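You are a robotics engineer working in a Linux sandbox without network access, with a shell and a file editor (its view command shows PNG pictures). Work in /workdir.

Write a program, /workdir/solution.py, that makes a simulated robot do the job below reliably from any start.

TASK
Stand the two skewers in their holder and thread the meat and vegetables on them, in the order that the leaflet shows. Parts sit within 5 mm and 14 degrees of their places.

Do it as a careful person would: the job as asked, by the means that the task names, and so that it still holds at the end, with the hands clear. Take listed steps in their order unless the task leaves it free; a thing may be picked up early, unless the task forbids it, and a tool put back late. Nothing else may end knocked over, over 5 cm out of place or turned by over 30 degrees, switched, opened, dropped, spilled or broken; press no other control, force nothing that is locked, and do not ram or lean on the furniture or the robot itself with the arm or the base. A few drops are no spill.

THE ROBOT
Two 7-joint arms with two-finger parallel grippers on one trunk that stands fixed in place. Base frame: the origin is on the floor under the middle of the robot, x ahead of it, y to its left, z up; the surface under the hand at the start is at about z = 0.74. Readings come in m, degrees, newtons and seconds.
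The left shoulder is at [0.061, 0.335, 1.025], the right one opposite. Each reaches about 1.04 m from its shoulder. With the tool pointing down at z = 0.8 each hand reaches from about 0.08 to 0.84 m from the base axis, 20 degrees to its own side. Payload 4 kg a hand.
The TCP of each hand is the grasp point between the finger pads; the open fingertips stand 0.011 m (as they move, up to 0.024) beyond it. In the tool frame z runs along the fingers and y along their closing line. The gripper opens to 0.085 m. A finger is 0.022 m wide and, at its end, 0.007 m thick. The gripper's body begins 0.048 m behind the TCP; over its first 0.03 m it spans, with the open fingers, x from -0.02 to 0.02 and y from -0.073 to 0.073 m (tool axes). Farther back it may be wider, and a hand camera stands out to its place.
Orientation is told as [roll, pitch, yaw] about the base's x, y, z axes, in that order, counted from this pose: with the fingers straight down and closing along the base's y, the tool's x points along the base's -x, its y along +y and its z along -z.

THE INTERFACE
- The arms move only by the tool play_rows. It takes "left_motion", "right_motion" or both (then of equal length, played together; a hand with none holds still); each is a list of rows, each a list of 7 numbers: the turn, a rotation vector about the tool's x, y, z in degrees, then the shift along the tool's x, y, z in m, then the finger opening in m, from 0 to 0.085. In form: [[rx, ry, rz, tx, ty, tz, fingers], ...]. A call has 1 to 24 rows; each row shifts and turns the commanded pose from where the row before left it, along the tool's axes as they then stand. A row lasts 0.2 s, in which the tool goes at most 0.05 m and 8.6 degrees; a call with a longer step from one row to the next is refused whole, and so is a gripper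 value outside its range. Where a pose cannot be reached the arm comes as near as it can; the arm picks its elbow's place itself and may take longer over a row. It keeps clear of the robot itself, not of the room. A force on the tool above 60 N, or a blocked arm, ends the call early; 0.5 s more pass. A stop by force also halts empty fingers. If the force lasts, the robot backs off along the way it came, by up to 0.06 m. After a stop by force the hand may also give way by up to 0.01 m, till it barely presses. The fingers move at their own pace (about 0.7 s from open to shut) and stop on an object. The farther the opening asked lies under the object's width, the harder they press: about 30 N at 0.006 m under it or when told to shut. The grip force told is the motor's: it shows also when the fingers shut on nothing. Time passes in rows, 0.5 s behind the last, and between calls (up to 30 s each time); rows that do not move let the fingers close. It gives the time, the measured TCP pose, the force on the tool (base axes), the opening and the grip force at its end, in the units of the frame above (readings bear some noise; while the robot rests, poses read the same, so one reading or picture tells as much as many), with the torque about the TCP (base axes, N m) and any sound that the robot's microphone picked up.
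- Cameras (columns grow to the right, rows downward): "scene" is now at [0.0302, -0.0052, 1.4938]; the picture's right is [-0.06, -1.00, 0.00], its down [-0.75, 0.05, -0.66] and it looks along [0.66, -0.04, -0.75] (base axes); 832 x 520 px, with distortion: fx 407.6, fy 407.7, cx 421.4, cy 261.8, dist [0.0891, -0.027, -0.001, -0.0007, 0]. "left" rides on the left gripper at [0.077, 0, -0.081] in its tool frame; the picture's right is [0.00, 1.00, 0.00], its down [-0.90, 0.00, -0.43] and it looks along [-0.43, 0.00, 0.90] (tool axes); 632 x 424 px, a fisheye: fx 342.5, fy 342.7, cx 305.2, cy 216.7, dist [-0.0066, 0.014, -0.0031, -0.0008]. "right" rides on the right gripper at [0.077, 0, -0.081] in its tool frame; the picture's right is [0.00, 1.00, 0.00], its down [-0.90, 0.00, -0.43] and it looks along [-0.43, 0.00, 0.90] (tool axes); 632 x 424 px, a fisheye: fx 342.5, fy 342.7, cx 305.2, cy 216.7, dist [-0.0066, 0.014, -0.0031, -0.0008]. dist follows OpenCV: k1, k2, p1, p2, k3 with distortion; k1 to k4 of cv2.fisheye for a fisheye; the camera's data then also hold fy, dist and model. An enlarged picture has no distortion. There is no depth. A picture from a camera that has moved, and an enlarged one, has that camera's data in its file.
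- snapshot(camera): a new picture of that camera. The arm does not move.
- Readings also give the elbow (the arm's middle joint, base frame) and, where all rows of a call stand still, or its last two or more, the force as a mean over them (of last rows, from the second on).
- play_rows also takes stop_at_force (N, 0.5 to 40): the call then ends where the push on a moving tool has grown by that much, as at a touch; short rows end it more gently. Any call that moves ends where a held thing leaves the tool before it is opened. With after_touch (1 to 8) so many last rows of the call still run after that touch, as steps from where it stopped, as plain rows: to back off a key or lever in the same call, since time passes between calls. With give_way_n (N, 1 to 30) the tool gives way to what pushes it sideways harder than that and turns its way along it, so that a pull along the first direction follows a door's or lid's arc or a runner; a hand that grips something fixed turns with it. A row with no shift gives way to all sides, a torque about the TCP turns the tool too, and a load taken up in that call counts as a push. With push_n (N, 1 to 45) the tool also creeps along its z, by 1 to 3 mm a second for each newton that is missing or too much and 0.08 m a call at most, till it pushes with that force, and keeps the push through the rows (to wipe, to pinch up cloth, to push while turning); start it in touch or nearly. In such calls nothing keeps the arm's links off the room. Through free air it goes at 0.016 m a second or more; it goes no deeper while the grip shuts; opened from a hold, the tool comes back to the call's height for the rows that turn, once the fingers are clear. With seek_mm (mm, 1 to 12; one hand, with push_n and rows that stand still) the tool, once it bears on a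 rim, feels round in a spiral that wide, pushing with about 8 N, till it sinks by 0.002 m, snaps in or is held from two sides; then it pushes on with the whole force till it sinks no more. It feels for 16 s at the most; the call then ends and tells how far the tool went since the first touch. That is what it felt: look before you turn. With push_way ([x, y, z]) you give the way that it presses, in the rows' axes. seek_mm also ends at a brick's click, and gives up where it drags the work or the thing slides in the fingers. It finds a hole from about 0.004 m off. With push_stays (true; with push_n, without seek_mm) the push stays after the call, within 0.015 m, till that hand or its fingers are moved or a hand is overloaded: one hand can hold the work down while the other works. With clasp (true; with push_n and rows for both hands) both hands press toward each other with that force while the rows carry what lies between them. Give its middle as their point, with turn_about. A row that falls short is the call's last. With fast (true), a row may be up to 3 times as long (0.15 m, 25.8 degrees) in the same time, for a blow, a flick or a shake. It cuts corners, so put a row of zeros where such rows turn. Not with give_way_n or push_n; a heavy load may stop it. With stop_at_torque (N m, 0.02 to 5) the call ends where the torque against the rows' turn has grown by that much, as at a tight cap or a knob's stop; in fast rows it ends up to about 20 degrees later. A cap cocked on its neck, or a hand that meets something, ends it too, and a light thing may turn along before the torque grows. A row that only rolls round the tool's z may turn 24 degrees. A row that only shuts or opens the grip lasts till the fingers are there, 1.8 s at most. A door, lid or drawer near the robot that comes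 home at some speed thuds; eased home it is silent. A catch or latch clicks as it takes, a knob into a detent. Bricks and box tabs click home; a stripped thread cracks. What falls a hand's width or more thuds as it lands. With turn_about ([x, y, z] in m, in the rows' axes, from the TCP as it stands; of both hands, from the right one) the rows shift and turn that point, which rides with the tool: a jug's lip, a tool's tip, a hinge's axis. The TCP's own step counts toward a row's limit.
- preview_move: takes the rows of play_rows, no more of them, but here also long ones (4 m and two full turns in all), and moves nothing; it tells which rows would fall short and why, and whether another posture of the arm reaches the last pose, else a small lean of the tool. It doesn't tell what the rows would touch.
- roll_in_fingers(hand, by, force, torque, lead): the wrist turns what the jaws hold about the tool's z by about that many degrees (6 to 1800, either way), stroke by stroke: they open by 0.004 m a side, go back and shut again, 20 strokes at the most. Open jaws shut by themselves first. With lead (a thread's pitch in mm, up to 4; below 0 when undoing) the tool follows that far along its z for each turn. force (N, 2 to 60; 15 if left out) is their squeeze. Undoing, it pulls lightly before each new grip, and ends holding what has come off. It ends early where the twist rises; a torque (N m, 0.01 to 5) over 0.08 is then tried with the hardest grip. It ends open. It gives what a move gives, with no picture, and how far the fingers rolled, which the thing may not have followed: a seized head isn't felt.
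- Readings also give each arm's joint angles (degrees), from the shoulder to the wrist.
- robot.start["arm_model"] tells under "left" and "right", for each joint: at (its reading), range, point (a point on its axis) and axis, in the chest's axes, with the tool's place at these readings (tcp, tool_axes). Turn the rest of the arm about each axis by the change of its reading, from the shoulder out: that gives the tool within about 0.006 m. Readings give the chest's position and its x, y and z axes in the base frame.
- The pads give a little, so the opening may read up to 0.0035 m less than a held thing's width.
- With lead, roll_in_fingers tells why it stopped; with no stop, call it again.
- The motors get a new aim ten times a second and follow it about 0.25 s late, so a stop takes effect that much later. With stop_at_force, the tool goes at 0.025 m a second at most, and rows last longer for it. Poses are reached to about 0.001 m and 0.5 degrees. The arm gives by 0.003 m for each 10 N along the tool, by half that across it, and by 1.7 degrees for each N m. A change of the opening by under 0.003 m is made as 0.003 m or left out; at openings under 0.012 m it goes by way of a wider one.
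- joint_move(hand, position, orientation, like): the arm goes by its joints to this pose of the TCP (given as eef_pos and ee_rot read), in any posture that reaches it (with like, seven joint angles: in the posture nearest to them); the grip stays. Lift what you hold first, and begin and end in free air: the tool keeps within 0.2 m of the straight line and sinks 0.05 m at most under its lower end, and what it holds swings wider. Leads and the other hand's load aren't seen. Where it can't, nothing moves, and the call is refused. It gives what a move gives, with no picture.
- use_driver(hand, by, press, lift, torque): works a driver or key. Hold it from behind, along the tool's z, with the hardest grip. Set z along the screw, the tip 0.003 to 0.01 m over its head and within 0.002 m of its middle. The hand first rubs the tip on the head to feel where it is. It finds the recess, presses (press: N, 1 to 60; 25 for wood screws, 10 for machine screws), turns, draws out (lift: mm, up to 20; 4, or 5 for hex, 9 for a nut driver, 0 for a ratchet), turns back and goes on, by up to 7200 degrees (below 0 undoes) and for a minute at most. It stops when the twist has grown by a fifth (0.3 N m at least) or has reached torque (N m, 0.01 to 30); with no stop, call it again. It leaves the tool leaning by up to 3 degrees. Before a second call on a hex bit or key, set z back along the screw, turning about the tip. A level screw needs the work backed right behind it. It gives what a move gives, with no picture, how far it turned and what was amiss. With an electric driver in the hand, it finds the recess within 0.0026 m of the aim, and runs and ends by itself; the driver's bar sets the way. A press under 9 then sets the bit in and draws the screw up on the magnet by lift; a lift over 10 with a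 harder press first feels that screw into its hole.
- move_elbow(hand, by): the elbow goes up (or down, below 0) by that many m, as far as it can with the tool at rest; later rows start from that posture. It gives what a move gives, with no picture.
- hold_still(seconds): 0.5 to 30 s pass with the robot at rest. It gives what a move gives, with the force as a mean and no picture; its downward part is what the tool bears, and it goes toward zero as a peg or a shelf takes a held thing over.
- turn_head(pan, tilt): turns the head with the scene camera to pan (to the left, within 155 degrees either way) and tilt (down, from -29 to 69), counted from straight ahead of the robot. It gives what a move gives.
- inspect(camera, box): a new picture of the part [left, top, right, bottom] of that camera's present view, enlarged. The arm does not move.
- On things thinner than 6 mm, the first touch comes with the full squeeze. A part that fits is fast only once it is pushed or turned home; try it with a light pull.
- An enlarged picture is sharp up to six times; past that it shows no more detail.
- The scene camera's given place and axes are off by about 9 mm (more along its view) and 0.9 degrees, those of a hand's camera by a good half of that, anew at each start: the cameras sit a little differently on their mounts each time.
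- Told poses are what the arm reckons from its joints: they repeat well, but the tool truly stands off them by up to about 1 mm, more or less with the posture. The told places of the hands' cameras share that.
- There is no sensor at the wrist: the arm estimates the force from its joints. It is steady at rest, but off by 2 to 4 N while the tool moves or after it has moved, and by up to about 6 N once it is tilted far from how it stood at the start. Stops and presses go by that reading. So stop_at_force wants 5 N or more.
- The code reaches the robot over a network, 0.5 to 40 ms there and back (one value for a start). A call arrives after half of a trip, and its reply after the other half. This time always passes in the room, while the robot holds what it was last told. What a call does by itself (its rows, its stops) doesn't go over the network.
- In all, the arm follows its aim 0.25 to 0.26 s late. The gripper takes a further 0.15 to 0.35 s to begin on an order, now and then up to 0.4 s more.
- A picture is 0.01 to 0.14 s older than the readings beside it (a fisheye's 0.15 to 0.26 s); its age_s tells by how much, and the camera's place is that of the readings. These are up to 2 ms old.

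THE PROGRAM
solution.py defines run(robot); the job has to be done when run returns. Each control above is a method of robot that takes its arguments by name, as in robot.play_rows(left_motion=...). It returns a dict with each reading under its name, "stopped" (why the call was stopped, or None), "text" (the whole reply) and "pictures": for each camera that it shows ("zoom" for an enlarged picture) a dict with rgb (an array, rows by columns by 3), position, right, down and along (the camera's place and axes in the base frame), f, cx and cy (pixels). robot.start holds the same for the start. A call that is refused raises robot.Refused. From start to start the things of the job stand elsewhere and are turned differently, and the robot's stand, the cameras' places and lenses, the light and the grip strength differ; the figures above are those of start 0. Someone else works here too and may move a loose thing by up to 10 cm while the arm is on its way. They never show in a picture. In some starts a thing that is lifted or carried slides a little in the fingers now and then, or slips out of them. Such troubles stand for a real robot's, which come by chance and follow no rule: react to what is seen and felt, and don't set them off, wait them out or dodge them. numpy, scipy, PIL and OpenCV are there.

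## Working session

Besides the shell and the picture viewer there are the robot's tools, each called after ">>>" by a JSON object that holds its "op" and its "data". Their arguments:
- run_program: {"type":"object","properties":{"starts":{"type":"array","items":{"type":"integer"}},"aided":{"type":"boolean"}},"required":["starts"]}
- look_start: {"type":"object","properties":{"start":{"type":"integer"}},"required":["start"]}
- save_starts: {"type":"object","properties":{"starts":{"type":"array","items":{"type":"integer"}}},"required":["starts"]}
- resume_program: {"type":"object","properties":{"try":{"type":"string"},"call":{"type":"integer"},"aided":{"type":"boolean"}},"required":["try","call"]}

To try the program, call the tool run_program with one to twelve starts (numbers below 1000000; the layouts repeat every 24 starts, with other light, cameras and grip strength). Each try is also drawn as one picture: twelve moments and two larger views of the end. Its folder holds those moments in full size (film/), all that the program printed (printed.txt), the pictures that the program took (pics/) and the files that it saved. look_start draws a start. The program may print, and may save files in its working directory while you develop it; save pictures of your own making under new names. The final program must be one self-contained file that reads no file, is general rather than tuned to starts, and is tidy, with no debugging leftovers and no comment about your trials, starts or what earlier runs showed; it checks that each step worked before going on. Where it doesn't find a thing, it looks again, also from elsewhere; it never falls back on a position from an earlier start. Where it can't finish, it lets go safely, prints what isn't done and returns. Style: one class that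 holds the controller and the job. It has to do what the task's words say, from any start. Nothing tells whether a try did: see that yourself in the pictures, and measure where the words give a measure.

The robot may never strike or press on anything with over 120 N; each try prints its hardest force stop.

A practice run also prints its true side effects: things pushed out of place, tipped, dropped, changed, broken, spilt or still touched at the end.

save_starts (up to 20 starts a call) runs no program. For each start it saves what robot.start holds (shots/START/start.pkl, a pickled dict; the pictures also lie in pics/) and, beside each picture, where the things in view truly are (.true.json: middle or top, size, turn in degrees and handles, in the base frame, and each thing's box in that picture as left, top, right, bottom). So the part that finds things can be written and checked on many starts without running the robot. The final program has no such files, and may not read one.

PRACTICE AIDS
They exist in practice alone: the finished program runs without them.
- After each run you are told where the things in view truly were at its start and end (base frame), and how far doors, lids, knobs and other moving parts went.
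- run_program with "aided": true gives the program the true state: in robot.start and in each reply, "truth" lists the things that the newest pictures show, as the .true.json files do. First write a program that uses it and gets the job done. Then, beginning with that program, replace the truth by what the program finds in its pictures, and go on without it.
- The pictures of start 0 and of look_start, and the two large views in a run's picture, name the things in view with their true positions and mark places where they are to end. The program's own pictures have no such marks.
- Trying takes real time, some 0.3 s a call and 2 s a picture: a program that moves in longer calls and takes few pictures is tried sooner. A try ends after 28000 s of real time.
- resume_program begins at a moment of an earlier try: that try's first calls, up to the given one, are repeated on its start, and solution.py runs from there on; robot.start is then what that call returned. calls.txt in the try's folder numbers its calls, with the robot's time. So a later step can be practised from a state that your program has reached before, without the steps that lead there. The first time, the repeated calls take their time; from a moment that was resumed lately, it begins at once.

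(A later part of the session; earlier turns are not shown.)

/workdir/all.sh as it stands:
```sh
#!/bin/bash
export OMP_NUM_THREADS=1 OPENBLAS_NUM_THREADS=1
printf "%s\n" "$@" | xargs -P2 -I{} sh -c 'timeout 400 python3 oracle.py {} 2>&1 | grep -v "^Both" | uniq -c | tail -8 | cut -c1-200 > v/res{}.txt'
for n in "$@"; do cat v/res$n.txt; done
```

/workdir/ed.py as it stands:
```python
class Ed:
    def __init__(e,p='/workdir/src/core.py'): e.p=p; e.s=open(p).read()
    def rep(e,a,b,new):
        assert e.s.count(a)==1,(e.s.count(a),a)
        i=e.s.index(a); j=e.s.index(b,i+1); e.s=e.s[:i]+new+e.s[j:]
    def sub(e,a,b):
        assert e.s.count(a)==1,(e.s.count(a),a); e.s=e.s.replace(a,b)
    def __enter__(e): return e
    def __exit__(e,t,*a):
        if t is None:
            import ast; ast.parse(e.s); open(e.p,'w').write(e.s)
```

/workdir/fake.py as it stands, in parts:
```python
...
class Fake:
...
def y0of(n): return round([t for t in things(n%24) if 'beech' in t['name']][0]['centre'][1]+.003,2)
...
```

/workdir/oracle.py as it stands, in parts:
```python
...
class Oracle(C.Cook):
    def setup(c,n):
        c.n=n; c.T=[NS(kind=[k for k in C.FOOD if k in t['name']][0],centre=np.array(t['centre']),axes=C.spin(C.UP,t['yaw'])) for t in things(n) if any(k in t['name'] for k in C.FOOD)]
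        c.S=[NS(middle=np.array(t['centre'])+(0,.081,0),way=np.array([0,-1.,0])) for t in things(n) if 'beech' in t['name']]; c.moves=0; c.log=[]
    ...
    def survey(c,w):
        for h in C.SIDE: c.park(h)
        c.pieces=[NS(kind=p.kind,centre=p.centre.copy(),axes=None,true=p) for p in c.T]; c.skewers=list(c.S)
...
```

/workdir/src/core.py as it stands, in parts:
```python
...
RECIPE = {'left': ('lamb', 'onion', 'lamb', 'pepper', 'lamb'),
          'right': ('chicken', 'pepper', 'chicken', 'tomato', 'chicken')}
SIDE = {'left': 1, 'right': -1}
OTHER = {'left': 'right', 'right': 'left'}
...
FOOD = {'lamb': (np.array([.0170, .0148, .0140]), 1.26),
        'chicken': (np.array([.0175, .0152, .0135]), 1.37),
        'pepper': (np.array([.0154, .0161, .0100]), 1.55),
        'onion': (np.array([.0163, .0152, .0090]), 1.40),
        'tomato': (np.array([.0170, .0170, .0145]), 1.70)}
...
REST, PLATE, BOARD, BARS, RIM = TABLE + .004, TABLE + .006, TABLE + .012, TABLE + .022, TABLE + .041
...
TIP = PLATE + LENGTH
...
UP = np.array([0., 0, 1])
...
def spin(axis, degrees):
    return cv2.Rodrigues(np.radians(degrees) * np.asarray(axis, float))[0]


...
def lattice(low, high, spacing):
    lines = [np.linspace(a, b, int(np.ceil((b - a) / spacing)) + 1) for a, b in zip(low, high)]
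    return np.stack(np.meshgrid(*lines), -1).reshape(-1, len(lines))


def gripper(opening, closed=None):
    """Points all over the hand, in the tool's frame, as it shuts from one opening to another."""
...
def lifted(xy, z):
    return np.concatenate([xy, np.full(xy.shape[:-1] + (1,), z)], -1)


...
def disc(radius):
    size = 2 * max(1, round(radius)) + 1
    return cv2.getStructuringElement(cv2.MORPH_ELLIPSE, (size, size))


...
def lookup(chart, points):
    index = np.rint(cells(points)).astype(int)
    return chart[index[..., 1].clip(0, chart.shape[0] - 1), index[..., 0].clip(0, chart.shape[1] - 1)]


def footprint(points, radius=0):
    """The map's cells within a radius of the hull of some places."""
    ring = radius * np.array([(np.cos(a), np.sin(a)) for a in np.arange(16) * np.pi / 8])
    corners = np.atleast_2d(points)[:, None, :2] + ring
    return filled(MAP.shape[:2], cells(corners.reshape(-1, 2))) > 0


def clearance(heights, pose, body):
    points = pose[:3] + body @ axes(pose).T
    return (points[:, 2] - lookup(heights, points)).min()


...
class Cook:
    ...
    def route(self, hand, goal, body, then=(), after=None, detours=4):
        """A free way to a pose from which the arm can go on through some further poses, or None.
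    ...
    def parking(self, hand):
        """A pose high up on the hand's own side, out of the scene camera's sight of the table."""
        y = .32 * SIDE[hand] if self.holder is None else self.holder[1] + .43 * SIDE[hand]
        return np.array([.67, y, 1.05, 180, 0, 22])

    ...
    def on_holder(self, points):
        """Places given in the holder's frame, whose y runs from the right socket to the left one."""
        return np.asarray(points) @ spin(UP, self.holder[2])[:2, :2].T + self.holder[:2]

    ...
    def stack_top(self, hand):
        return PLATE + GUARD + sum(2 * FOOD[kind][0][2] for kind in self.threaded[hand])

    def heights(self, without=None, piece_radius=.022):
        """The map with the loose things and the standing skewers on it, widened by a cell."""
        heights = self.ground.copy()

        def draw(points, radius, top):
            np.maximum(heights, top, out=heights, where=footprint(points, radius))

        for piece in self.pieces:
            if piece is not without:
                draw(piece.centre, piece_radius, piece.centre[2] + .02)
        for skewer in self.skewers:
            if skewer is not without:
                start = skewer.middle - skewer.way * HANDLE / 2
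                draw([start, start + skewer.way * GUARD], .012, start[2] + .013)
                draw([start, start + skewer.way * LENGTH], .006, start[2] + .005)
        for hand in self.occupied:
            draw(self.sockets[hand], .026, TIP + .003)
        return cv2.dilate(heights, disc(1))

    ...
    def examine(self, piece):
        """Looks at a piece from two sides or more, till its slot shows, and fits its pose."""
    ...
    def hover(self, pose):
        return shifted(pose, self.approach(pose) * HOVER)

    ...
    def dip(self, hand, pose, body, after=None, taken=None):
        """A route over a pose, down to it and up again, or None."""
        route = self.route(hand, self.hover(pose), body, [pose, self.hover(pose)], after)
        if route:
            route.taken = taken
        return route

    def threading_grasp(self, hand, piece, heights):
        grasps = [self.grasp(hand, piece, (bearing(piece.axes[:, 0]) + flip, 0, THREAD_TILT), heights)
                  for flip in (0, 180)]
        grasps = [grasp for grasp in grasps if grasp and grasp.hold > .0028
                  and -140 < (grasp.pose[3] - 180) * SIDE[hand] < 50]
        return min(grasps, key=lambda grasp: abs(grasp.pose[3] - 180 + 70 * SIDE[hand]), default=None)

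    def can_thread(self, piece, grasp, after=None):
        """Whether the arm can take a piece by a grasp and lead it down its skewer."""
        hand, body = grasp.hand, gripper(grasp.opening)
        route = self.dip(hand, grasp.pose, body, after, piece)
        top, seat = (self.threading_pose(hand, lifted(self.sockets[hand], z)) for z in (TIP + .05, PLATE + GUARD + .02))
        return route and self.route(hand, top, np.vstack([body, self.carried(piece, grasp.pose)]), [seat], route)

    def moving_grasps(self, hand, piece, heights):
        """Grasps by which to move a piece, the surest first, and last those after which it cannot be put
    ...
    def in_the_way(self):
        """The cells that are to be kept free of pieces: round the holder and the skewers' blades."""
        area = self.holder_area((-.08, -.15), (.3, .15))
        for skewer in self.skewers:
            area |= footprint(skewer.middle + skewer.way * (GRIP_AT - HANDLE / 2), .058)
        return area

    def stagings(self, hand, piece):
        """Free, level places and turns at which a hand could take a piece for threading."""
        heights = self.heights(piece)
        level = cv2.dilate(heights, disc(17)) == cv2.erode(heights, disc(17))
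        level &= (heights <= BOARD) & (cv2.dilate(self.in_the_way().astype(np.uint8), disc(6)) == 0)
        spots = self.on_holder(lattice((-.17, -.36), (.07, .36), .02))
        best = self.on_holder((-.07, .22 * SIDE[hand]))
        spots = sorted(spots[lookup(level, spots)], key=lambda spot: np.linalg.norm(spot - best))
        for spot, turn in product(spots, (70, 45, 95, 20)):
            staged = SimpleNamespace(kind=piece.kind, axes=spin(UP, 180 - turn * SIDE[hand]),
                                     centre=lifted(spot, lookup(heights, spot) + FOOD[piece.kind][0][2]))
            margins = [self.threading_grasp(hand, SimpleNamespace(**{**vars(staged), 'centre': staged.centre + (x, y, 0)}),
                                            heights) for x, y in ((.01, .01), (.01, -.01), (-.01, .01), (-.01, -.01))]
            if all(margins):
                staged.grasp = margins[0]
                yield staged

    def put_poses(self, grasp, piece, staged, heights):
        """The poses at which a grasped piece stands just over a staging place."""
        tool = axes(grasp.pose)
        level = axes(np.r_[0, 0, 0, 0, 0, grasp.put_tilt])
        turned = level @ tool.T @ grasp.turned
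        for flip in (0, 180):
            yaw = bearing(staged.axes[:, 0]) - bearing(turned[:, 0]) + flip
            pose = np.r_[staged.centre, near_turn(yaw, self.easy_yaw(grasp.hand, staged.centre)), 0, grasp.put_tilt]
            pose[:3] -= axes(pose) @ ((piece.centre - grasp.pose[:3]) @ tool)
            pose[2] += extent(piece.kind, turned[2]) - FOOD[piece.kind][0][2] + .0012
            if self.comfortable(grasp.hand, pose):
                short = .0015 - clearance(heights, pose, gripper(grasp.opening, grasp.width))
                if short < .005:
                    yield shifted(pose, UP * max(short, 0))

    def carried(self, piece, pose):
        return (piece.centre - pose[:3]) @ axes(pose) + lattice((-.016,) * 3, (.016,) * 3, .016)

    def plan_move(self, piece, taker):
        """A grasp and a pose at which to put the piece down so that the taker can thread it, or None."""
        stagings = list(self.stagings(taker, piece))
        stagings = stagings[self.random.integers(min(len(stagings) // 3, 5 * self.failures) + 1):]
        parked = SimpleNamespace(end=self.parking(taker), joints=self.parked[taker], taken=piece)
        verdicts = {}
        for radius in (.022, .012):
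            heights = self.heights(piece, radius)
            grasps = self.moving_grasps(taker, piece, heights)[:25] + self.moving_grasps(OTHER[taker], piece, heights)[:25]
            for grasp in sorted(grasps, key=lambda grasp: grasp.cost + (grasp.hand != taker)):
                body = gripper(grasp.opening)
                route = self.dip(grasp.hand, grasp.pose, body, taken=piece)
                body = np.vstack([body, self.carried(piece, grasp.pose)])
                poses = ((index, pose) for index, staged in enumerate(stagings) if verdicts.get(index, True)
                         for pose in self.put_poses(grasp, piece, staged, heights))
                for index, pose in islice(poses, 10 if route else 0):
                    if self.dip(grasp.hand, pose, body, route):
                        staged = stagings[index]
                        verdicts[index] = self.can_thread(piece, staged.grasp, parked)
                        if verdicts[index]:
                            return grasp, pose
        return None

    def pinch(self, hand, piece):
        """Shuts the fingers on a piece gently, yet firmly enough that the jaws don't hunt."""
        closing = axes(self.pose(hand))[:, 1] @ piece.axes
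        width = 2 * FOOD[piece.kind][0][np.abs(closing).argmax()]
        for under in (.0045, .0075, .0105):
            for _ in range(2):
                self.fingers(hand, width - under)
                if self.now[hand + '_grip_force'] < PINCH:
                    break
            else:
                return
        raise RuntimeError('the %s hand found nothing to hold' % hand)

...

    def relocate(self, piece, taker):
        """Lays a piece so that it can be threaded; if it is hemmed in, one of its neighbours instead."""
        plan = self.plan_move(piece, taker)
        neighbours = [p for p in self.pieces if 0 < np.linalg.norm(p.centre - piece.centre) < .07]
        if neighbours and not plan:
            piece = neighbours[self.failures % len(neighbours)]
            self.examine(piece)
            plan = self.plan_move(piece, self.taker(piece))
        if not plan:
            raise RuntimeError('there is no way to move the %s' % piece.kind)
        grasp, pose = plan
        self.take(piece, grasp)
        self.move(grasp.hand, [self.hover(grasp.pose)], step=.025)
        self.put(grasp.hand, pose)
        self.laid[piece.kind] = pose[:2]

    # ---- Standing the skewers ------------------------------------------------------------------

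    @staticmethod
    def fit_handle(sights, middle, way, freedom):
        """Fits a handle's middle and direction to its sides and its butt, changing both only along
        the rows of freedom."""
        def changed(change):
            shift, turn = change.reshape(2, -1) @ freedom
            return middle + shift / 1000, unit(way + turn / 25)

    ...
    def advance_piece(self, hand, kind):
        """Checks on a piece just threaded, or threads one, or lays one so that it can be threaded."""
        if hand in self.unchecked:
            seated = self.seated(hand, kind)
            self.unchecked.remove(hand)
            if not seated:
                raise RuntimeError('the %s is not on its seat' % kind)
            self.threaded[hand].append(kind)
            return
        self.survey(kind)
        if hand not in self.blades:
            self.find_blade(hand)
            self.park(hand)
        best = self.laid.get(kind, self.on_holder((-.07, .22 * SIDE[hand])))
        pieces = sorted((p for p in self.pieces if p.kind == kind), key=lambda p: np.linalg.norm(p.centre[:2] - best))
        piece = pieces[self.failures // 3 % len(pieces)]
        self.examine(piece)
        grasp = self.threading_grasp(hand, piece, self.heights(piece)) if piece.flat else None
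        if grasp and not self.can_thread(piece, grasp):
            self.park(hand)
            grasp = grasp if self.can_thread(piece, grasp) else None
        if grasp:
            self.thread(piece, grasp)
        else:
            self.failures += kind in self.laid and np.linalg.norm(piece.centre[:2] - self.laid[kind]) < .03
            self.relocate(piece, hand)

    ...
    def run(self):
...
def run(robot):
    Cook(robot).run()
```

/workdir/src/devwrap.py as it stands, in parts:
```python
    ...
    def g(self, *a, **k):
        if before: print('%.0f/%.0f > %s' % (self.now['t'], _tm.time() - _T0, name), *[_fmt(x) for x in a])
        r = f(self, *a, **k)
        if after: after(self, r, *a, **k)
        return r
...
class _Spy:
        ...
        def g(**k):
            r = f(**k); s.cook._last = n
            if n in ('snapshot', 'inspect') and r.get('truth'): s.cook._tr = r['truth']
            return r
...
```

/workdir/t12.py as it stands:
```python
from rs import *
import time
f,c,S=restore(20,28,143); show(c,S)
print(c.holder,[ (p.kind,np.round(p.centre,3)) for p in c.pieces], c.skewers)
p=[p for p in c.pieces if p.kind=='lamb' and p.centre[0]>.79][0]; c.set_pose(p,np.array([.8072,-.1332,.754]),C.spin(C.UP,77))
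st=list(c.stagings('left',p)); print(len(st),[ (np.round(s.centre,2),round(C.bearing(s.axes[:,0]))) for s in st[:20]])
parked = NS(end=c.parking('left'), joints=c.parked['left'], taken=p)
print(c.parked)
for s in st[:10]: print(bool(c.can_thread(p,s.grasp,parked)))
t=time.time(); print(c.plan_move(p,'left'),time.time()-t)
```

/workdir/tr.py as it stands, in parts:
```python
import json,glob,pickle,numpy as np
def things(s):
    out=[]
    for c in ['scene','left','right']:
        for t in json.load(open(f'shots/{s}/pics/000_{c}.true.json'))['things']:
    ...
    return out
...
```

```bash
cd /workdir && cat >> t12.py <<'E'
print([bool(c.can_thread(p,s.grasp,parked)) for s in st])
s=st[0]; g=s.grasp; body=C.gripper(g.opening)
print(g.pose, c.hover(g.pose), C.clearance(c.heights(p),c.hover(g.pose),body))
print('route',bool(c.route('left',c.hover(g.pose),body,[],parked)), 'dip',bool(c.dip('left',g.pose,body,parked,p)))
print('route40',bool(c.route('left',c.hover(g.pose),body,[g.pose],parked,detours=40)))
E
python3 t12.py | tail -4
```

```text
[False, False, False, False, False, False, False, False, False, False, False, False, False, False, False, False, False, False, False, False, False, False]
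[  0.57    0.237   0.775 135.      0.     60.   ] [  0.57    0.237   0.82  135.      0.     60.   ] 0.047485732557873916
route False dip False
route40 True
```

View /workdir/v/a.png

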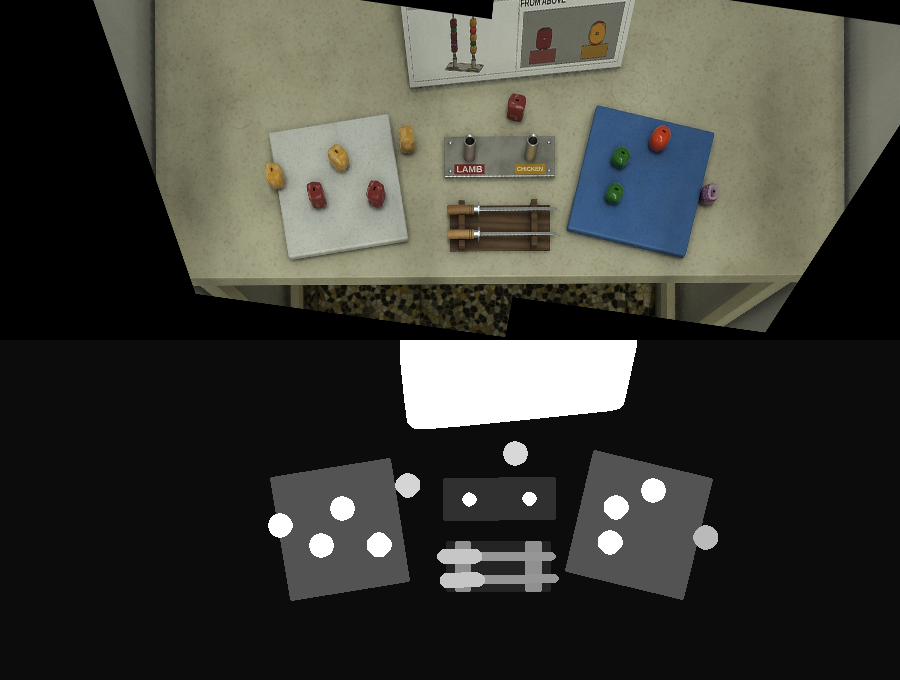

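```bash
cd /workdir && sed -n 1050,1120p runs/020_start28/out.txt | cut -c1-170; cat fake.py | sed -n 1,200p
```

```text
   pic 209 right (632, 632)
   share 1.00
1178/1581 > survey lamb
   mv 1182 r 14 [670.0 -529.8 1050.0|180 0 22] err [0.2 -0.4 -0.8] q [-23  32  -1  67  -9  61  25] ey -0.42 g 51.7 0.0 
   pic 210 scene (518, 832)
   pic 211 scene (518, 832)
   la[ 812 -132] ch[667 338] ()
1182/1586 > examine {kind=lamb centre=[812.2 -131.7 754.0]}
   fingers r (0.0850) 0.0852 0.0
   mv 1186 r 9 [779.2 -254.2 875.5|195 0 32] err [0.8 0.5 0.3] q [ 1 46 -5 78 -7 25 18] ey -0.33 g 85.2 0.1 
   pic 212 right (632, 632)
   mv 1189 r 6 [713.7 -215.8 1020.0|195 -0 39] err [-0.4 -0.7 0.4] q [ 5 27 -4 90 -7 24 12] ey -0.32 g 85.2 0.0 
   mv 1190 r 2 [647.3 -178.0 1020.0|195 0 46] err [-0.2 -0.4 -0.4] q [ 12  18  -2 109  -6   6   7] ey -0.31 g 85.2 0.1 
   mv 1192 r 2 [647.3 -178.0 946.5|195 0 46] err [0.6 0.2 0.2] q [ 10  26  -5 115  -6  -7   8] ey -0.30 g 85.2 0.0 
   mv 1193 r 2 [647.3 -178.0 873.1|195 0 46] err [-0.7 -0.0 -0.8] q [ 11  36  -4 118  -6 -20   7] ey -0.29 g 85.2 0.0 
   pic 213 right (632, 632)
TROUBLE the lamb is not where it was
1193/1597 > recover
1193/1597 > survey lamb
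   mv 1194 r 2 [651.3 -248.4 907.8|192 0 41] err [-0.2 -0.3 0.5] q [  0  30  -8 114   0  -5   7] ey -0.34 g 85.2 0.1 
   mv 1196 r 2 [656.0 -318.7 943.4|189 0 37] err [0.7 -0.4 -0.1] q [-14  27 -15 106   2  12  10] ey -0.38 g 85.2 0.0 
   mv 1198 r 6 [670.0 -529.8 1050.0|180 0 22] err [-0.4 0.3 -0.9] q [-30  33 -14  66   0  61  19] ey -0.45 g 85.2 0.1 
   pic 214 scene (518, 832)
   pic 215 scene (518, 832)
   la[ 812 -132] ch[667 338] ()
1198/1603 > examine {kind=lamb centre=[812.2 -131.7 754.0]}
   mv 1201 r 8 [725.8 -245.6 948.9|195 -24 22] err [-0.3 -0.1 0.6] q [-18  47 -25  66 -12  55  18] ey -0.43 g 85.2 0.1 
   pic 216 right (632, 632)
   mv 1203 r 6 [671.7 -191.6 1020.0|195 -3 38] err [0.9 -0.4 0.4] q [  0  24 -13  95  -2  24   5] ey -0.34 g 85.2 0.0 
   mv 1204 r 2 [644.7 -164.5 1020.0|195 7 46] err [-0.5 0.4 -0.2] q [ 33  19  17 109  16   8 -17] ey -0.26 g 85.2 0.0 
   mv 1206 r 2 [644.7 -164.5 947.0|195 7 46] err [-0.5 0.2 -0.2] q [ 36  27  22 115  16  -6 -18] ey -0.22 g 85.2 0.0 
   mv 1207 r 2 [644.7 -164.5 874.0|195 7 46] err [0.5 -0.0 0.2] q [ 38  37  25 118  14 -19 -20] ey -0.18 g 85.2 0.1 
   pic 217 right (632, 632)
   {kind=lamb centre=[807.7 -133.8 754.0] flat=True tilt=0 yaw=76} TRUE [0.807, -0.132, 0.754] err [0.7 -1.8 0.0] yaw 76.0 tilt 0
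1207/1612 > plan_move {kind=lamb centre=[807.7 -133.8 754.0] flat=True tilt=0 yaw=76} left
  1614 -> None
TROUBLE there is no way to move the lamb
1207/1614 > recover
1207/1614 > survey lamb
   mv 1210 r 2 [650.2 -237.6 909.4|192 5 41] err [0.2 0.6 0.1] q [ 17  29  10 114  25  -5 -22] ey -0.28 g 85.2 0.1 
   mv 1213 r 8 [670.0 -529.8 1050.0|180 0 22] err [-0.9 -0.6 -0.9] q [-38  35 -30  66  12  62  11] ey -0.48 g 85.2 0.0 
   pic 218 scene (518, 832)
   pic 219 scene (518, 832)
   la[ 812 -132] ch[667 338] ()
1213/1621 > examine {kind=lamb centre=[812.2 -131.7 754.0]}
   mv 1217 r 13 [678.1 -83.3 949.2|195 23 23] err [-0.6 -0.1 -2.1] q [ 26  44 -17  70  48  61 -38] ey -0.21 g 85.2 0.1 
   pic 220 right (632, 632)
   mv 1220 r 11 [792.0 -256.7 878.1|195 0 27] err [0.0 0.1 1.1] q [-10  53 -29  67  28  39  -6] ey -0.39 g 85.2 0.0 
   pic 221 right (632, 632)
   {kind=lamb centre=[807.7 -133.3 754.0] flat=True tilt=0 yaw=76} TRUE [0.807, -0.132, 0.754] err [0.7 -1.3 0.0] yaw 76.0 tilt 0
1220/1630 > plan_move {kind=lamb centre=[807.7 -133.3 754.0] flat=True tilt=0 yaw=76} left
  1632 -> None
TROUBLE there is no way to move the lamb
1220/1632 > recover
1220/1632 > survey lamb
   mv 1225 r 9 [670.0 -529.8 1050.0|180 0 22] err [-0.4 -0.3 -1.0] q [-40  36 -34  66  16  62  10] ey -0.49 g 85.2 0.0 
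   elbow 1226 right [-34  34 -23  66   7  61  15] [0.2489, -0.465, 1.376]
   pic 222 scene (518, 832)
   pic 223 scene (518, 832)
   la[ 812 -132] ch[667 338] ()
1226/1639 > examine {kind=lamb centre=[812.3 -131.7 754.0]}
   mv 1229 r 9 [779.0 -254.1 875.5|195 0 32] err [-0.5 -0.1 0.2] q [ -6  48 -17  78  14  25   2] ey -0.37 g 85.2 0.0 
   pic 224 right (632, 632)
   mv 1232 r 6 [712.9 -215.9 1020.0|195 0 39] err [0.2 -0.7 -0.4] q [ -5  28 -19  90  12  24  -2] ey -0.35 g 85.2 0.0 
   mv 1233 r 2 [647.3 -177.7 1020.0|195 0 46] err [-0.2 0.1 0.8] q [  8  19  -7 109  16   7 -14] ey -0.32 g 85.2 0.1 
   mv 1234 r 2 [647.3 -177.7 946.5|195 0 46] err [-0.5 0.2 -0.6] q [ 17  26   4 115  15  -8 -16] ey -0.28 g 85.2 0.2 
   mv 1236 r 2 [647.3 -177.7 873.1|195 0 46] err [-0.1 -0.4 0.3] q [ 20  35   8 118  13 -20 -14] ey -0.25 g 85.2 0.1 
   pic 225 right (632, 632)
TROUBLE the lamb is not where it was
1236/1651 > recover
1236/1651 > survey lamb
"""Kinematic stand-in for the robot: no pictures, no contacts."""
import os,sys,pickle,copy,numpy as np,cv2
sys.path.insert(0,'/workdir/src')
import core as C
from scipy.spatial.transform import Rotation
from tr import things
np.set_printoptions(suppress=True,precision=3,linewidth=200)
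class Refused(Exception): pass
class Fake:
    Refused=Refused
    def __init__(s,n,now=None):
        s.start=pickle.load(open(f'/workdir/shots/{n%24}/start.pkl','rb')); s.k=C.Cook(s)
        now=now or s.start
        s.q={h:np.array(now[h+'_joint angles'],float) for h in C.SIDE}; s.t=0; s.w={h:.085 for h in C.SIDE}; s.hit=[]; s.jm=0; w=float(os.environ.get('W',1)); s.W=np.array([1,1,1,1,w,w,w]); s.y0=y0of(n); s.wall=0
    def reply(s):
        r={'t':s.t,'stopped':None,'text':''}
        for h in C.SIDE:
            p,R,J,e=s.k.kinematics(h,s.q[h])
            r.update({h+'_eef_pos':p,h+'_ee_rot':Rotation.from_matrix(R@C.DOWN_AXES).as_euler('xyz',degrees=True),h+'_joint angles':s.q[h].copy(),h+'_elbow':e,h+'_grip_width':max(s.w[h],.006),h+'_grip_force':30. if s.w[h]==0 else 7.5,h+'_wrist_force':[0,0,0]})
        return r
    def track(s,h,p,R,q=None):
        q=s.q[h] if q is None else q
        for _ in range(3):
            tp,tR,J,e=s.k.kinematics(h,q); err=np.r_[p-tp,cv2.Rodrigues(R@tR.T)[0][:,0]]
            JW=J/s.W; q=q+np.degrees(JW.T@np.linalg.solve(J@JW.T+1e-5*np.eye(6),err))
        return q
    def play_rows(s,left_motion=None,right_motion=None,**k):
        h='left' if left_motion else 'right'; p,R,_,_=s.k.kinematics(h,s.q[h])
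        for r in left_motion or right_motion:
            for _ in range(2):
                p=p+R@np.array(r[3:6])/2 if _==0 else p+d; d=R@np.array(r[3:6])/2 if _==0 else d
                R=R@C.spin(r[:3],.5); s.q[h]=s.track(h,p,R)
            lo,hi=np.transpose(s.k.arms[h]['range'])
            if (s.q[h]<lo).any() or (s.q[h]>hi).any(): s.hit.append((h,s.q[h].round()))
            s.wall=max(s.wall,abs(s.k.kinematics(h,s.q[h])[3][1]-s.y0))
            s.w[h]=r[6]; s.t+=.2
        s.t+=.5; return s.reply()
    def move_elbow(s,hand,by):
        h=hand; p,R,J,e=s.k.kinematics(h,s.q[h]); z=e[2]+by; lo,hi=np.transpose(s.k.arms[h]['range'])
        for _ in range(150 if abs(s.q[h][5])>3 else 0):
            _,_,J,e=s.k.kinematics(h,s.q[h]); n=np.linalg.svd(J)[2][-1]
            c=[s.track(h,p,R,s.q[h]+n*g) for g in (2,-2)]; c=[q for q in c if (q>lo).all() and (q<hi).all()]
            if not c: break
            q=min(c,key=lambda q:abs(s.k.kinematics(h,q)[3][2]-z))
            if abs(s.k.kinematics(h,q)[3][2]-z)>abs(e[2]-z)-float(os.environ.get('E',.0006)): break
            s.q[h]=q
        s.t+=1.5; return s.reply()
    def joint_move(s,hand,position,orientation,like):
        R=Rotation.from_euler('xyz',orientation,degrees=True).as_matrix()@C.DOWN_AXES; q=np.array(like,float)
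        for _ in range(5): q=s.track(hand,np.array(position),R,q)
        s.q[hand]=q; s.t+=8; s.jm+=1; return s.reply()
    def hold_still(s,seconds): s.t+=seconds; return s.reply()
def y0of(n): return round([t for t in things(n%24) if 'beech' in t['name']][0]['centre'][1]+.003,2)
def cook(n):
    f=Fake(n); c=C.Cook(f); return f,c
def furnish(c,n):
    y0=y0of(n); c.holder=np.array([.72,y0,0.]); c.sockets={h:np.array([.72,y0+.06*s]) for h,s in C.SIDE.items()}
    g=c.ground; g[C.footprint([(.535,y0-.1),(.625,y0-.1),(.625,y0+.1),(.535,y0+.1)])]=C.REST
    for h in C.SIDE: g[C.footprint(c.sockets[h],.0115)]=C.RIM
    g[C.footprint([(.85,y0-.17),(1.1,y0-.17),(1.1,y0+.2),(.85,y0+.2)])]=1.015
def qs(c,h): return str(np.round(c.joints(h)).astype(int))
```

```bash
cd /workdir && cp src/core.py src/core_021a.py && cat > e30.py <<'E'
from ed import *
with Ed() as e:
    e.rep('    def stagings(self, hand, piece):','    def put_poses(','''    def front(self, hand):
        """The place from which a hand best takes pieces for threading."""
        return self.on_holder((-.07, .22 * SIDE[hand]))

    def stagings(self, hand, piece, ready):
        """Free, level places and turns for a piece, from a hand's front outward. If they are to be
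        ready, only those at which that hand has a grasp for threading."""
        heights = self.heights(piece)
        level = cv2.dilate(heights, disc(17)) == cv2.erode(heights, disc(17))
        level &= (heights <= BOARD) & (cv2.dilate(self.in_the_way().astype(np.uint8), disc(6)) == 0)
        spots = self.on_holder(lattice((-.17, -.4), (.07, .4), .02))
        spots = sorted(spots[lookup(level, spots)], key=lambda spot: np.linalg.norm(spot - self.front(hand)))
        for spot, turn in product(spots, (70, 45, 95, 20) if ready else (70, 10, 130)):
            centre = lifted(spot, lookup(heights, spot) + FOOD[piece.kind][0][2])
            turned = spin(UP, 180 - turn * SIDE[hand])
            about = [SimpleNamespace(kind=piece.kind, axes=turned, centre=centre + (x, y, 0))
                     for x, y in product((.01, -.01), repeat=2)]
            grasps = [self.threading_grasp(hand, nearby, heights) for nearby in about] if ready else [None]
            if all(grasps) or not ready:
                yield SimpleNamespace(centre=centre, axes=turned, grasp=grasps[0])

''')
    e.rep('    def plan_move(','    def pinch(','''    def plan_move(self, piece, taker, ready):
        """A grasp and a pose at which to put a piece down near a hand's front, or None. If it is to be
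        ready, that hand can thread it from there."""
        stagings = list(self.stagings(taker, piece, ready))
        stagings = stagings[self.random.integers(min(len(stagings) // 3, 5 * self.failures) + 1):]
        parked = SimpleNamespace(end=self.parking(taker), joints=self.parked[taker], taken=piece)
        verdicts = {}
        for radius in (.022, .012):
            heights = self.heights(piece, radius)
            grasps = [grasp for hand in SIDE for grasp in self.moving_grasps(hand, piece, heights)[:25]]
            for grasp in sorted(grasps, key=lambda grasp: grasp.cost + (grasp.hand != taker)):
                body = gripper(grasp.opening)
                route = self.dip(grasp.hand, grasp.pose, body, taken=piece)
                body = np.vstack([body, self.carried(piece, grasp.pose)])
                poses = ((index, pose) for index, staged in enumerate(stagings) if verdicts.get(index, True)
                         for pose in self.put_poses(grasp, piece, staged, heights))
                for index, pose in islice(poses, 0, (10 if ready else 60) * bool(route), 1 if ready else 4):
                    if self.dip(grasp.hand, pose, body, route):
                        verdicts[index] = not ready or self.can_thread(piece, stagings[index].grasp, parked)
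                        if verdicts[index]:
                            return grasp, pose
        return None

''')
    e.rep('    def relocate(','        grasp, pose = plan\n','''    def relocate(self, piece, taker):
        """Lays a piece so that it can be threaded. Failing that, it gets the piece into the open, or
        else makes room round it or at the taker's front."""
        def distance(other, place):
            return np.linalg.norm(other.centre[:2] - place[:2])

        plan = self.plan_move(piece, taker, True)
        if not plan:
            self.failures += 1
            plan = self.plan_move(piece, taker, False)
            others = [other for other in self.pieces if other is not piece]
            if not plan:
                others = [other for other in others if distance(other, piece.centre) < .09]
            elif (piece.flat and not lookup(self.in_the_way(), piece.centre)
                  and distance(piece, self.front(taker)) < np.linalg.norm(plan[1][:2] - self.front(taker)) + .1):
                others = sorted(others, key=lambda other: distance(other, self.front(taker)))[:3]
            else:
                others = []
            if others:
                piece = others[self.failures // 2 % len(others)]
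                self.examine(piece)
                plan = self.plan_move(piece, OTHER[taker], False)
        if not plan:
            raise RuntimeError('there is no way to move the %s' % piece.kind)
''')
    e.sub("self.laid.get(kind, self.on_holder((-.07, .22 * SIDE[hand])))","self.laid.get(kind, self.front(hand))")
    e.sub("""            draw(self.sockets[hand], .026, TIP + .003)""","""            draw(self.sockets[hand], .026, self.stack_top(hand) + .03 * (hand in self.unchecked) + .01)
            draw(self.sockets[hand], .017, TIP + .003)""")
    e.sub("""        route = self.route(hand, self.hover(pose), body, [pose, self.hover(pose)], after)""","""        route = self.route(hand, self.hover(pose), body, [pose, self.hover(pose)], after, 4 + 2 * min(self.failures, 6))""")
E
python3 e30.py && cat > stress.py <<'E'
from oracle import *
class St(Oracle):
    late=None
    def scatter(c,r):
        out=[]
        for p in c.T:
            while True:
                xy=np.array([r.uniform(.53,.82),c.holder[1]+r.uniform(-.46,.46)])
                g=c.ground[C.footprint(xy,.02)]
                if np.ptp(g)<.001 and g.max() in (np.float32(C.TABLE),np.float32(C.BOARD)) and all(np.linalg.norm(xy-o)>.04 for o in out) and not (xy[0]<.66 and abs(xy[1]-c.holder[1])<.14): break
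            out.append(xy); p.centre=np.r_[xy,g.max()+C.FOOD[p.kind][0][2]]; p.axes=C.spin(C.UP,r.uniform(0,360))
    def prepare(c):
        super().prepare(); r=np.random.default_rng(c.seed)
        if c.mode=='s': c.scatter(r)
    def advance_piece(c,h,k):
        if c.mode=='b' and not c.late:
            c.late=1; r=np.random.default_rng(c.seed); p=c.T[r.integers(len(c.T))]
            while True:
                xy=np.array([r.uniform(.66,.83),c.holder[1]+r.uniform(-.17,.17)]); g=c.ground[C.footprint(xy,.02)]
                if np.ptp(g)<.001 and g.max()<.75 and all(np.linalg.norm(xy-o.centre[:2])>.04 for o in c.T): break
            p.centre=np.r_[xy,g.max()+C.FOOD[p.kind][0][2]]; p.axes=C.spin(C.UP,r.uniform(0,360)); print('late',p.kind,np.round(p.centre-np.r_[c.holder[:2],0],3))
        super().advance_piece(h,k)
def sim(a):
    mode,n=a[0],int(a[1:]); f=Fake(n); c=St(f); c.mode=mode; c.seed=n; c.setup(n%24); t=time.time(); c.run()
    print(a,'y0',y0of(n),'t',round(f.t),'real',round(time.time()-t),'moves',c.moves,'jm',f.jm,'hits',f.hit[:2],'wall %.3f'%f.wall,'strays',c.strays,flush=True); return c
if __name__=='__main__':
    for n in sys.argv[1:]:
        c=sim(n); open(f'v/sim{n}.txt','w').write('\n'.join(c.log))
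E
sed 's/oracle.py/stress.py/; s/timeout 400/timeout 900/' all.sh > st.sh; chmod +x st.sh; nproc; time ./st.sh o4 o17 s1 s2 s3 s4 b1 b2 b3 b4
```

```text
2
      1 o4 y0 -0.1 t 692 real 17 moves 7 jm 5 hits [] wall 0.592 strays 2
      1 o17 y0 -0.2 t 776 real 28 moves 9 jm 3 hits [] wall 0.590 strays 4
      1 s1 y0 -0.05 t 698 real 28 moves 7 jm 3 hits [] wall 0.593 strays 1
      1 s2 y0 -0.15 t 727 real 22 moves 7 jm 4 hits [] wall 0.591 strays 0
      1 s3 y0 -0.1 t 707 real 18 moves 6 jm 5 hits [] wall 0.559 strays 1
      1 s4 y0 -0.1 t 773 real 37 moves 10 jm 4 hits [] wall 0.572 strays 1
      1 late chicken [ 0.102 -0.121  0.754]
      1 b1 y0 -0.05 t 748 real 30 moves 9 jm 5 hits [] wall 0.573 strays 1
      1 late lamb [ 0.064 -0.106  0.754]
      1 b2 y0 -0.15 t 782 real 26 moves 11 jm 2 hits [] wall 0.593 strays 2
      1 late chicken [ 0.014 -0.007  0.759]
     15 there is no way to move the chicken
      1 Not done: not threaded: {'left': (), 'right': ('chicken',)}
      1 b3 y0 -0.1 t 876 real 67 moves 8 jm 6 hits [] wall 0.568 strays 1
      1 late lamb [0.032 0.137 0.754]
      1 b4 y0 -0.1 t 717 real 16 moves 8 jm 5 hits [] wall 0.592 strays 2
real	2m43.291s
user	4m53.138s
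sys	0m0.654s
```

```bash
cd /workdir && for f in runs/0{17,18,20}_start*/out.txt; do grep -B2 "slipped out" $f | grep -v "^--" | cut -c1-150 | sed "s|^|$(echo $f | cut -d/ -f2) |"; done | grep -v TROUBLE | grep " mv " | awk '{k=$1; last[k]=$0; print}' | cut -c1-170 | head -40; cat src/devwrap.py | head -80
```

```text
# ======================= dev wrapper (not part of the final program) =======================
import contextlib as _cl, pickle as _pk, time as _tm, traceback as _tb, copy as _cp, builtins as _bi
np.set_printoptions(suppress=True, precision=4, linewidth=200)
_LOG = []; _T0 = _tm.time(); _OPT = {}
def _fmt(v):
    if isinstance(v, SimpleNamespace):
        return '{' + ' '.join('%s=%s' % (k, _fmt(x)) for k, x in vars(v).items() if k in ('kind', 'centre', 'flat', 'hand', 'pose', 'hold', 'width', 'cost', 'put_tilt', 'middle', 'way', 'socket', 'camera') and not (k == 'centre' and hasattr(v, 'rgb'))) + (' tilt=%.0f yaw=%.0f' % (angle(v.axes[:, 2], UP), bearing(v.axes[:, 0])) if hasattr(v, 'kind') and v.axes is not None else '') + '}'
    if isinstance(v, np.ndarray):
        if v.shape == (6,): return '[%.1f %.1f %.1f|%.0f %.0f %.0f]' % (*(v[:3] * 1e3), *v[3:])
        return '[' + ' '.join('%.1f' % x for x in v.ravel() * 1e3) + ']' if v.size <= 3 else 'arr'
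    if isinstance(v, (list, tuple)): return '(' + ', '.join(_fmt(x) for x in v[:12]) + ')'
    return '%.4f' % v if isinstance(v, float) else str(v)
def _wrap(name, after=None, before=True):
    f = getattr(Cook, name)
    def g(self, *a, **k):
        if before: print('%.0f/%.0f > %s' % (self.now['t'], _tm.time() - _T0, name), *[_fmt(x) for x in a])
        r = f(self, *a, **k)
        if after: after(self, r, *a, **k)
        return r
    setattr(Cook, name, g)
def _truth(self, name, near):
    T = [t for t in getattr(self, '_tr', None) or [] if name in t['name']]
    if not T: return ''
    t = min(T, key=lambda t: np.linalg.norm(np.array(t['centre']) - near)); return 'TRUE %s err %s yaw %s tilt %s' % (t['centre'], _fmt(near - t['centre']), t['yaw'], t['tilt'])
def _pic(self, r, *a, **k):
    v = _cp.copy(r); v.rgb = None; v.classes = None; _LOG.append(dict(view=v, t=self.now['t'], white=self.whites.get(r.camera)))
    print('   pic', len(_LOG) - 1, r.camera, r.rgb.shape[:2])
def _mv(self, r, hand, way, touch=None, step=.045):
    e = self.pose(hand) - way[-1]; n = self.now
    extra = [l for l in n['text'].split('\n') if not l.startswith(('t:', 'left_', 'right_', 'chest', 'head')) and 'allow a turn' not in l and not l.startswith('stop')]
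    print('   mv %.0f' % n['t'], hand[0], len(way), _fmt(way[-1]), 'err', _fmt(e[:3]), 'q', np.round(self.joints(hand)).astype(int), 'ey %.2f' % n[hand + '_elbow'][1], 'g %.1f %.1f' % (n[hand + '_grip_width'] * 1e3, n[hand + '_grip_force']), 'STOP' if n['stopped'] else '')
def _play(self, r, hand, rows, **k):
    n = self.now
    if n['stopped'] or any(w in n['text'] for w in ('out of reach', 'leant', 'thud', 'sound')): print('   !!', [l[:110] for l in n['text'].split('\n') if not l.startswith(('t:', 'left_', 'right_', 'chest', 'head')) and 'allow a turn' not in l], 'F', n[hand + '_wrist_force'], 'g', n[hand + '_grip_width'], n[hand + '_grip_force'])
    if 'leant' in n['text']: _TROUBLE.append('KNOCK %.0f' % n['t'])
_wrap('snapshot', _pic, False); _wrap('zoom', _pic, False); _wrap('move', _mv, False); _wrap('play', _play, False)
_wrap('fingers', lambda s, r, h, *o: print('   fingers', h[0], _fmt(o), s.now[h + '_grip_width'], s.now[h + '_grip_force']), False)
_wrap('raise_elbow', lambda s, r, h: 'elbow' in s._last and print('   elbow %.0f' % s.now['t'], h, np.round(s.joints(h)).astype(int), s.now[h + '_elbow']), False)
_wrap('prepare', lambda s, r: print('  holder', s.holder, s.sockets, {c: _fmt(m[0] - (0 if c == 'scene' else CAMERA_PLACE)) for c, m in s.mounts.items()}, s.whites))
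_wrap('survey', lambda s, r, w: print('  ', ' '.join('%s%s' % (p.kind[:2], np.round(p.centre[:2] * 1e3).astype(int)) for p in s.pieces), _fmt(s.skewers)))
_wrap('examine', lambda s, r, p: print('  ', _fmt(p), _truth(s, p.kind, p.centre)))
_wrap('examine_skewer', lambda s, r, k: print('  ', _fmt(k), _fmt(r), _truth(s, 'beech', k.middle + k.way * (LENGTH - HANDLE) / 2)))
for _n in ('plan_move', 'plan_skewer', 'skewer_in_hand'): _wrap(_n, lambda s, r, *a: print('  %.0f ->' % (_tm.time() - _T0), _fmt(r)))
_wrap('slot_in_hand', lambda s, r, h, k, e: print('   slot', _fmt(r), 'change', _fmt(r - e), _truth(s, k, s.pose(h)[:3] + axes(s.pose(h)) @ r - UP * FOOD[k][0][2])), False)
_wrap('find_blade', lambda s, r, h: print('  blade', _fmt(s.blades[h]), 'vs socket', _fmt(s.blades[h] - s.sockets[h])))
_go = Cook.go
def _g(self, hand, goal, opening=None, then=()):
    t = _tm.time(); _go(self, hand, goal, opening, then)
_raise = Cook.raise_elbow
def _r(self, hand): self._last = ''; _raise(self, hand)
Cook.raise_elbow = _r
_wrap('untwist', lambda s, r, h: print('   untwisted %.0f' % s.now['t'], np.round(s.joints(h)).astype(int), _fmt(s.pose(h))))
_wrap('follow', lambda s, r, h, st: r or print('   strayed'), False)
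_wrap('share', lambda s, r, *a: print('   share %.2f' % r), False)
for _n in ('take', 'put', 'thread', 'stand', 'insert', 'recover'): _wrap(_n)
_stripe = stripe; _STR = []
def stripe(view, start, end, widths, span):
    r = _stripe(view, start, end, widths, span)
    if len(widths) > 2: print('   stripe %.3f' % r[0], _fmt(r[1] - (start + end) / 2))
    else: _STR.append(r[0])
    if len(_STR) == 18: print('   stripes %.2f %.2f' % (max(_STR[::2]), max(_STR[1::2]))); _STR.clear()
    return r
class _Spy:
    def __init__(s, robot): s.r = robot; s.start = robot.start; s.Refused = robot.Refused; s.cook = None
    def __getattr__(s, n):
        f = getattr(s.r, n)
        def g(**k):
            r = f(**k); s.cook._last = n
            if n in ('snapshot', 'inspect') and r.get('truth'): s.cook._tr = r['truth']
            return r
        return g
_persist = Cook.persist
def _p(self, done, step, *a):
    if _OPT.get('stop') and _OPT['stop'](self): return False
    def st(*a):
        d = {k: v for k, v in vars(self).items() if k not in ('robot', 'now', 'lenses')}; d['now'] = {k: v for k, v in self.now.items() if k != 'pictures'}
        d['lenses'] = {c: {**p, 'rgb': np.zeros(p['rgb'].shape[:2] + (0,), np.uint8)} for c, p in self.lenses.items()}; d['ground'] = None
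        _STATES.append(_pk.dumps(d))
```

```bash
cd /workdir && for f in runs/0{16,17,18,20}_start*/out.txt; do grep -B3 "slipped out" $f | grep -v "^--" | grep -v "fingers" | cut -c1-130 | sed "s|^|$(echo $f | cut -d/ -f2) |"; done | head -60
```

```text
017_start0    slot [10.5 0.4 6.4] change [0.1 -0.3 0.1] TRUE [0.59, -0.319, 0.767] err [0.5 -0.5 -0.5] yaw -110.0 tilt 0
017_start0    !! ['stopped in row 4 (right hand): the held thing left the tool; the commanded pose is now the measured one'] F [-3.5, 1.2, -1
017_start0 TROUBLE what the right hand carried slipped out
017_start17    !! ['stops so far: 1', 'stopped in row 4 (left hand): the held thing left the tool; the commanded pose is now the measured one'
017_start17 TROUBLE what the left hand carried slipped out
017_start17    mv 767 l 1 [646.9 219.6 940.0|244 -0 45] err [-0.2 -0.7 0.2] q [  44   48   24   74   31   66 -105] ey 0.12 g 28.8 4.8 
017_start17    !! ['heard: thud', 'stops so far: 1', 'stopped in row 5 (left hand): the held thing left the tool; the commanded pose is now th
017_start17 TROUBLE what the left hand carried slipped out
017_start18    slot [9.0 0.8 7.4] change [-0.0 0.4 -0.0] TRUE [0.65, 0.19, 0.766] err [-0.0 0.5 -0.0] yaw -70.0 tilt 0
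017_start18    !! ['stopped in row 4 (left hand): the held thing left the tool; the commanded pose is now the measured one'] F [-0.3, -0.3, 2.
017_start18 TROUBLE what the left hand carried slipped out
017_start6    !! ['heard: thud', 'stopped in row 4 (right hand): the held thing left the tool; the commanded pose is now the measured one'] F
017_start6 TROUBLE what the right hand carried slipped out
017_start6 326/580 > examine {kind=lamb centre=[516.8 116.3 766.0]}
017_start6    !! ['heard: thud', 'hardest press of base, trunk or arm so far: 53 N', 'stops so far: 2'] F [-1.9, -1.6, 0.0]
017_start6 TROUBLE what the left hand carried slipped out
017_start6    mv 660 r 1 [626.9 -369.9 821.0|253 -0 60] err [-0.1 -0.3 0.1] q [-48  68 -33  77 -32  60 124] ey -0.62 g 29.7 4.5 
017_start6    !! ['heard: thud', 'hardest press of base, trunk or arm so far: 53 N', 'stops so far: 2', 'stopped in row 7 (right hand): the h
017_start6 TROUBLE what the right hand carried slipped out
018_start19    mv 1038 l 1 [626.1 150.0 820.9|108 -0 60] err [-0.1 -0.9 -0.2] q [  8  59  27  98  84 -79 -30] ey 0.29 g 28.8 6.3 
018_start19    !! ['stopped in row 4 (left hand): the held thing left the tool; the commanded pose is now the measured one'] F [-1.6, 0.3, -1.
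018_start19 TROUBLE what the left hand carried slipped out
018_start19    elbow 1125 left [ -7  52  -9 122  43 -51   1] [0.3889, 0.374, 1.283]
018_start19    !! ['heard: thud', 'stopped in row 7 (left hand): the held thing left the tool; the commanded pose is now the measured one'] F 
018_start19 TROUBLE what the left hand carried slipped out
018_start22    mv 325 r 1 [603.2 -88.5 821.9|90 0 -20] err [-0.1 0.4 0.2] q [ 12  48  -3  80 -23  49 -89] ey -0.27 g 5.9 42.1 
018_start22    !! ['stopped in row 4 (right hand): the held thing left the tool; the commanded pose is now the measured one'] F [-1.3, 0.5, 0.
018_start22 TROUBLE what the right hand carried slipped out
018_start22    !! ['heard: thud', 'stopped in row 4 (right hand): the held thing left the tool; the commanded pose is now the measured one'] F
018_start22 TROUBLE what the right hand carried slipped out
018_start22 857/1130 > put left [591.4 -97.0 773.1|70 0 15]
018_start22    !! ['stopped in row 7 (left hand): the held thing left the tool; the commanded pose is now the measured one'] F [0.6, -0.1, 1.4
018_start22 TROUBLE what the left hand carried slipped out
018_start23    slot [0.3 0.5 11.5] change [-0.1 -0.0 -0.2] TRUE [0.584, -0.1, 0.752] err [0.2 0.5 1.0] yaw 85.0 tilt 1
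018_start23    !! ['stopped in row 4 (left hand): the held thing left the tool; the commanded pose is now the measured one'] F [-1.4, -1.5, 0.
018_start23 TROUBLE what the left hand carried slipped out
018_start23 669/937 > put right [590.2 -240.0 766.9|70 0 0]
018_start23    !! ['stopped in row 18 (right hand): the held thing left the tool; the commanded pose is now the measured one'] F [-0.2, -1.5, 
018_start23 TROUBLE what the right hand carried slipped out
018_start23 703/977 > put right [590.2 -240.0 767.0|160 0 0]
018_start23    !! ['stopped in row 9 (right hand): the held thing left the tool; the commanded pose is now the measured one'] F [0.3, 0.4, 0.3
018_start23 TROUBLE what the right hand carried slipped out
018_start7    mv 382 l 2 [712.1 70.9 980.3|84 0 60] err [-0.6 -0.8 -0.3] q [ -6  64 -19  42 -43  82 102] ey 0.38 g 28.4 4.7 
018_start7    !! ['heard: thud', 'stopped in row 4 (left hand): the held thing left the tool; the commanded pose is now the measured one'] F 
018_start7 what the left hand carried slipped out
020_start28    !! ['stopped in row 4 (left hand): the held thing left the tool; the commanded pose is now the measured one'] F [-0.6, 0.2, 0.8
020_start28 TROUBLE what the left hand carried slipped out
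020_start36 116/186 > put left [647.3 154.5 781.0|250 0 30]
020_start36    !! ['stopped in row 8 (left hand): the held thing left the tool; the commanded pose is now the measured one'] F [-2.4, -0.4, 0.
020_start36 TROUBLE what the left hand carried slipped out
020_start47 876/1248 > put left [650.1 120.4 779.7|225 0 0]
020_start47    !! ['stopped in row 8 (left hand): the held thing left the tool; the commanded pose is now the measured one'] F [-0.2, 0.1, 3.2
020_start47 TROUBLE what the left hand carried slipped outgrep: runs/016_start*/out.txt: No such file or directory
```

```bash
cd /workdir && cat > t13.py <<'E'
from oracle import *
import multiprocessing as mp
def mk(n):
    f=Fake(n); c=Oracle(f); c.setup(n); c.prepare(); c.T=[]; c.S=[]; c.survey('x'); c.occupied=set(C.SIDE); c.standing=set(C.SIDE)
    c.threaded={h:list(C.RECIPE[h][:3]) for h in C.SIDE}; c.failures=1; return c
c=mk(int(sys.argv[1]))
def test(a):
    x,y=a; xy=c.on_holder((x,y)); g=c.ground[C.footprint(xy,.016)]
    if g.max()>.77: return '#'
    ok=0
    for yaw in (0,25,65):
        p=NS(kind='chicken',centre=np.r_[xy,g.max()+.0135],axes=C.spin(C.UP,yaw),flat=True); c.pieces=[p]
        ok+=bool(c.plan_move(p,'right',False))
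    return str(ok)
ys=np.arange(.16,-.01,-.02); 
with mp.Pool(2) as P:
    for x in np.arange(.11,-.1,-.025): print('%5.2f'%x,' '.join(P.map(test,[(x,y) for y in ys])),flush=True)
E
export OMP_NUM_THREADS=1 OPENBLAS_NUM_THREADS=1; time timeout 570 python3 t13.py 3
```

```text
 0.11 3 2 0 0 0 0 0 0 0
 0.08 3 3 3 2 0 0 0 0 0
 0.06 3 3 3 3 2 0 0 0 0
 0.03 3 3 3 1 0 0 0 0 0
 0.01 3 3 3 3 # # # 0 0
-0.02 3 3 3 3 # # # 0 1
-0.04 3 3 3 3 3 3 3 3 3
-0.07 3 3 3 3 3 3 3 3 3
-0.09 3 3 3 3 3 3 3 3 3
real	0m59.560s
user	1m49.812s
sys	0m0.088s
```

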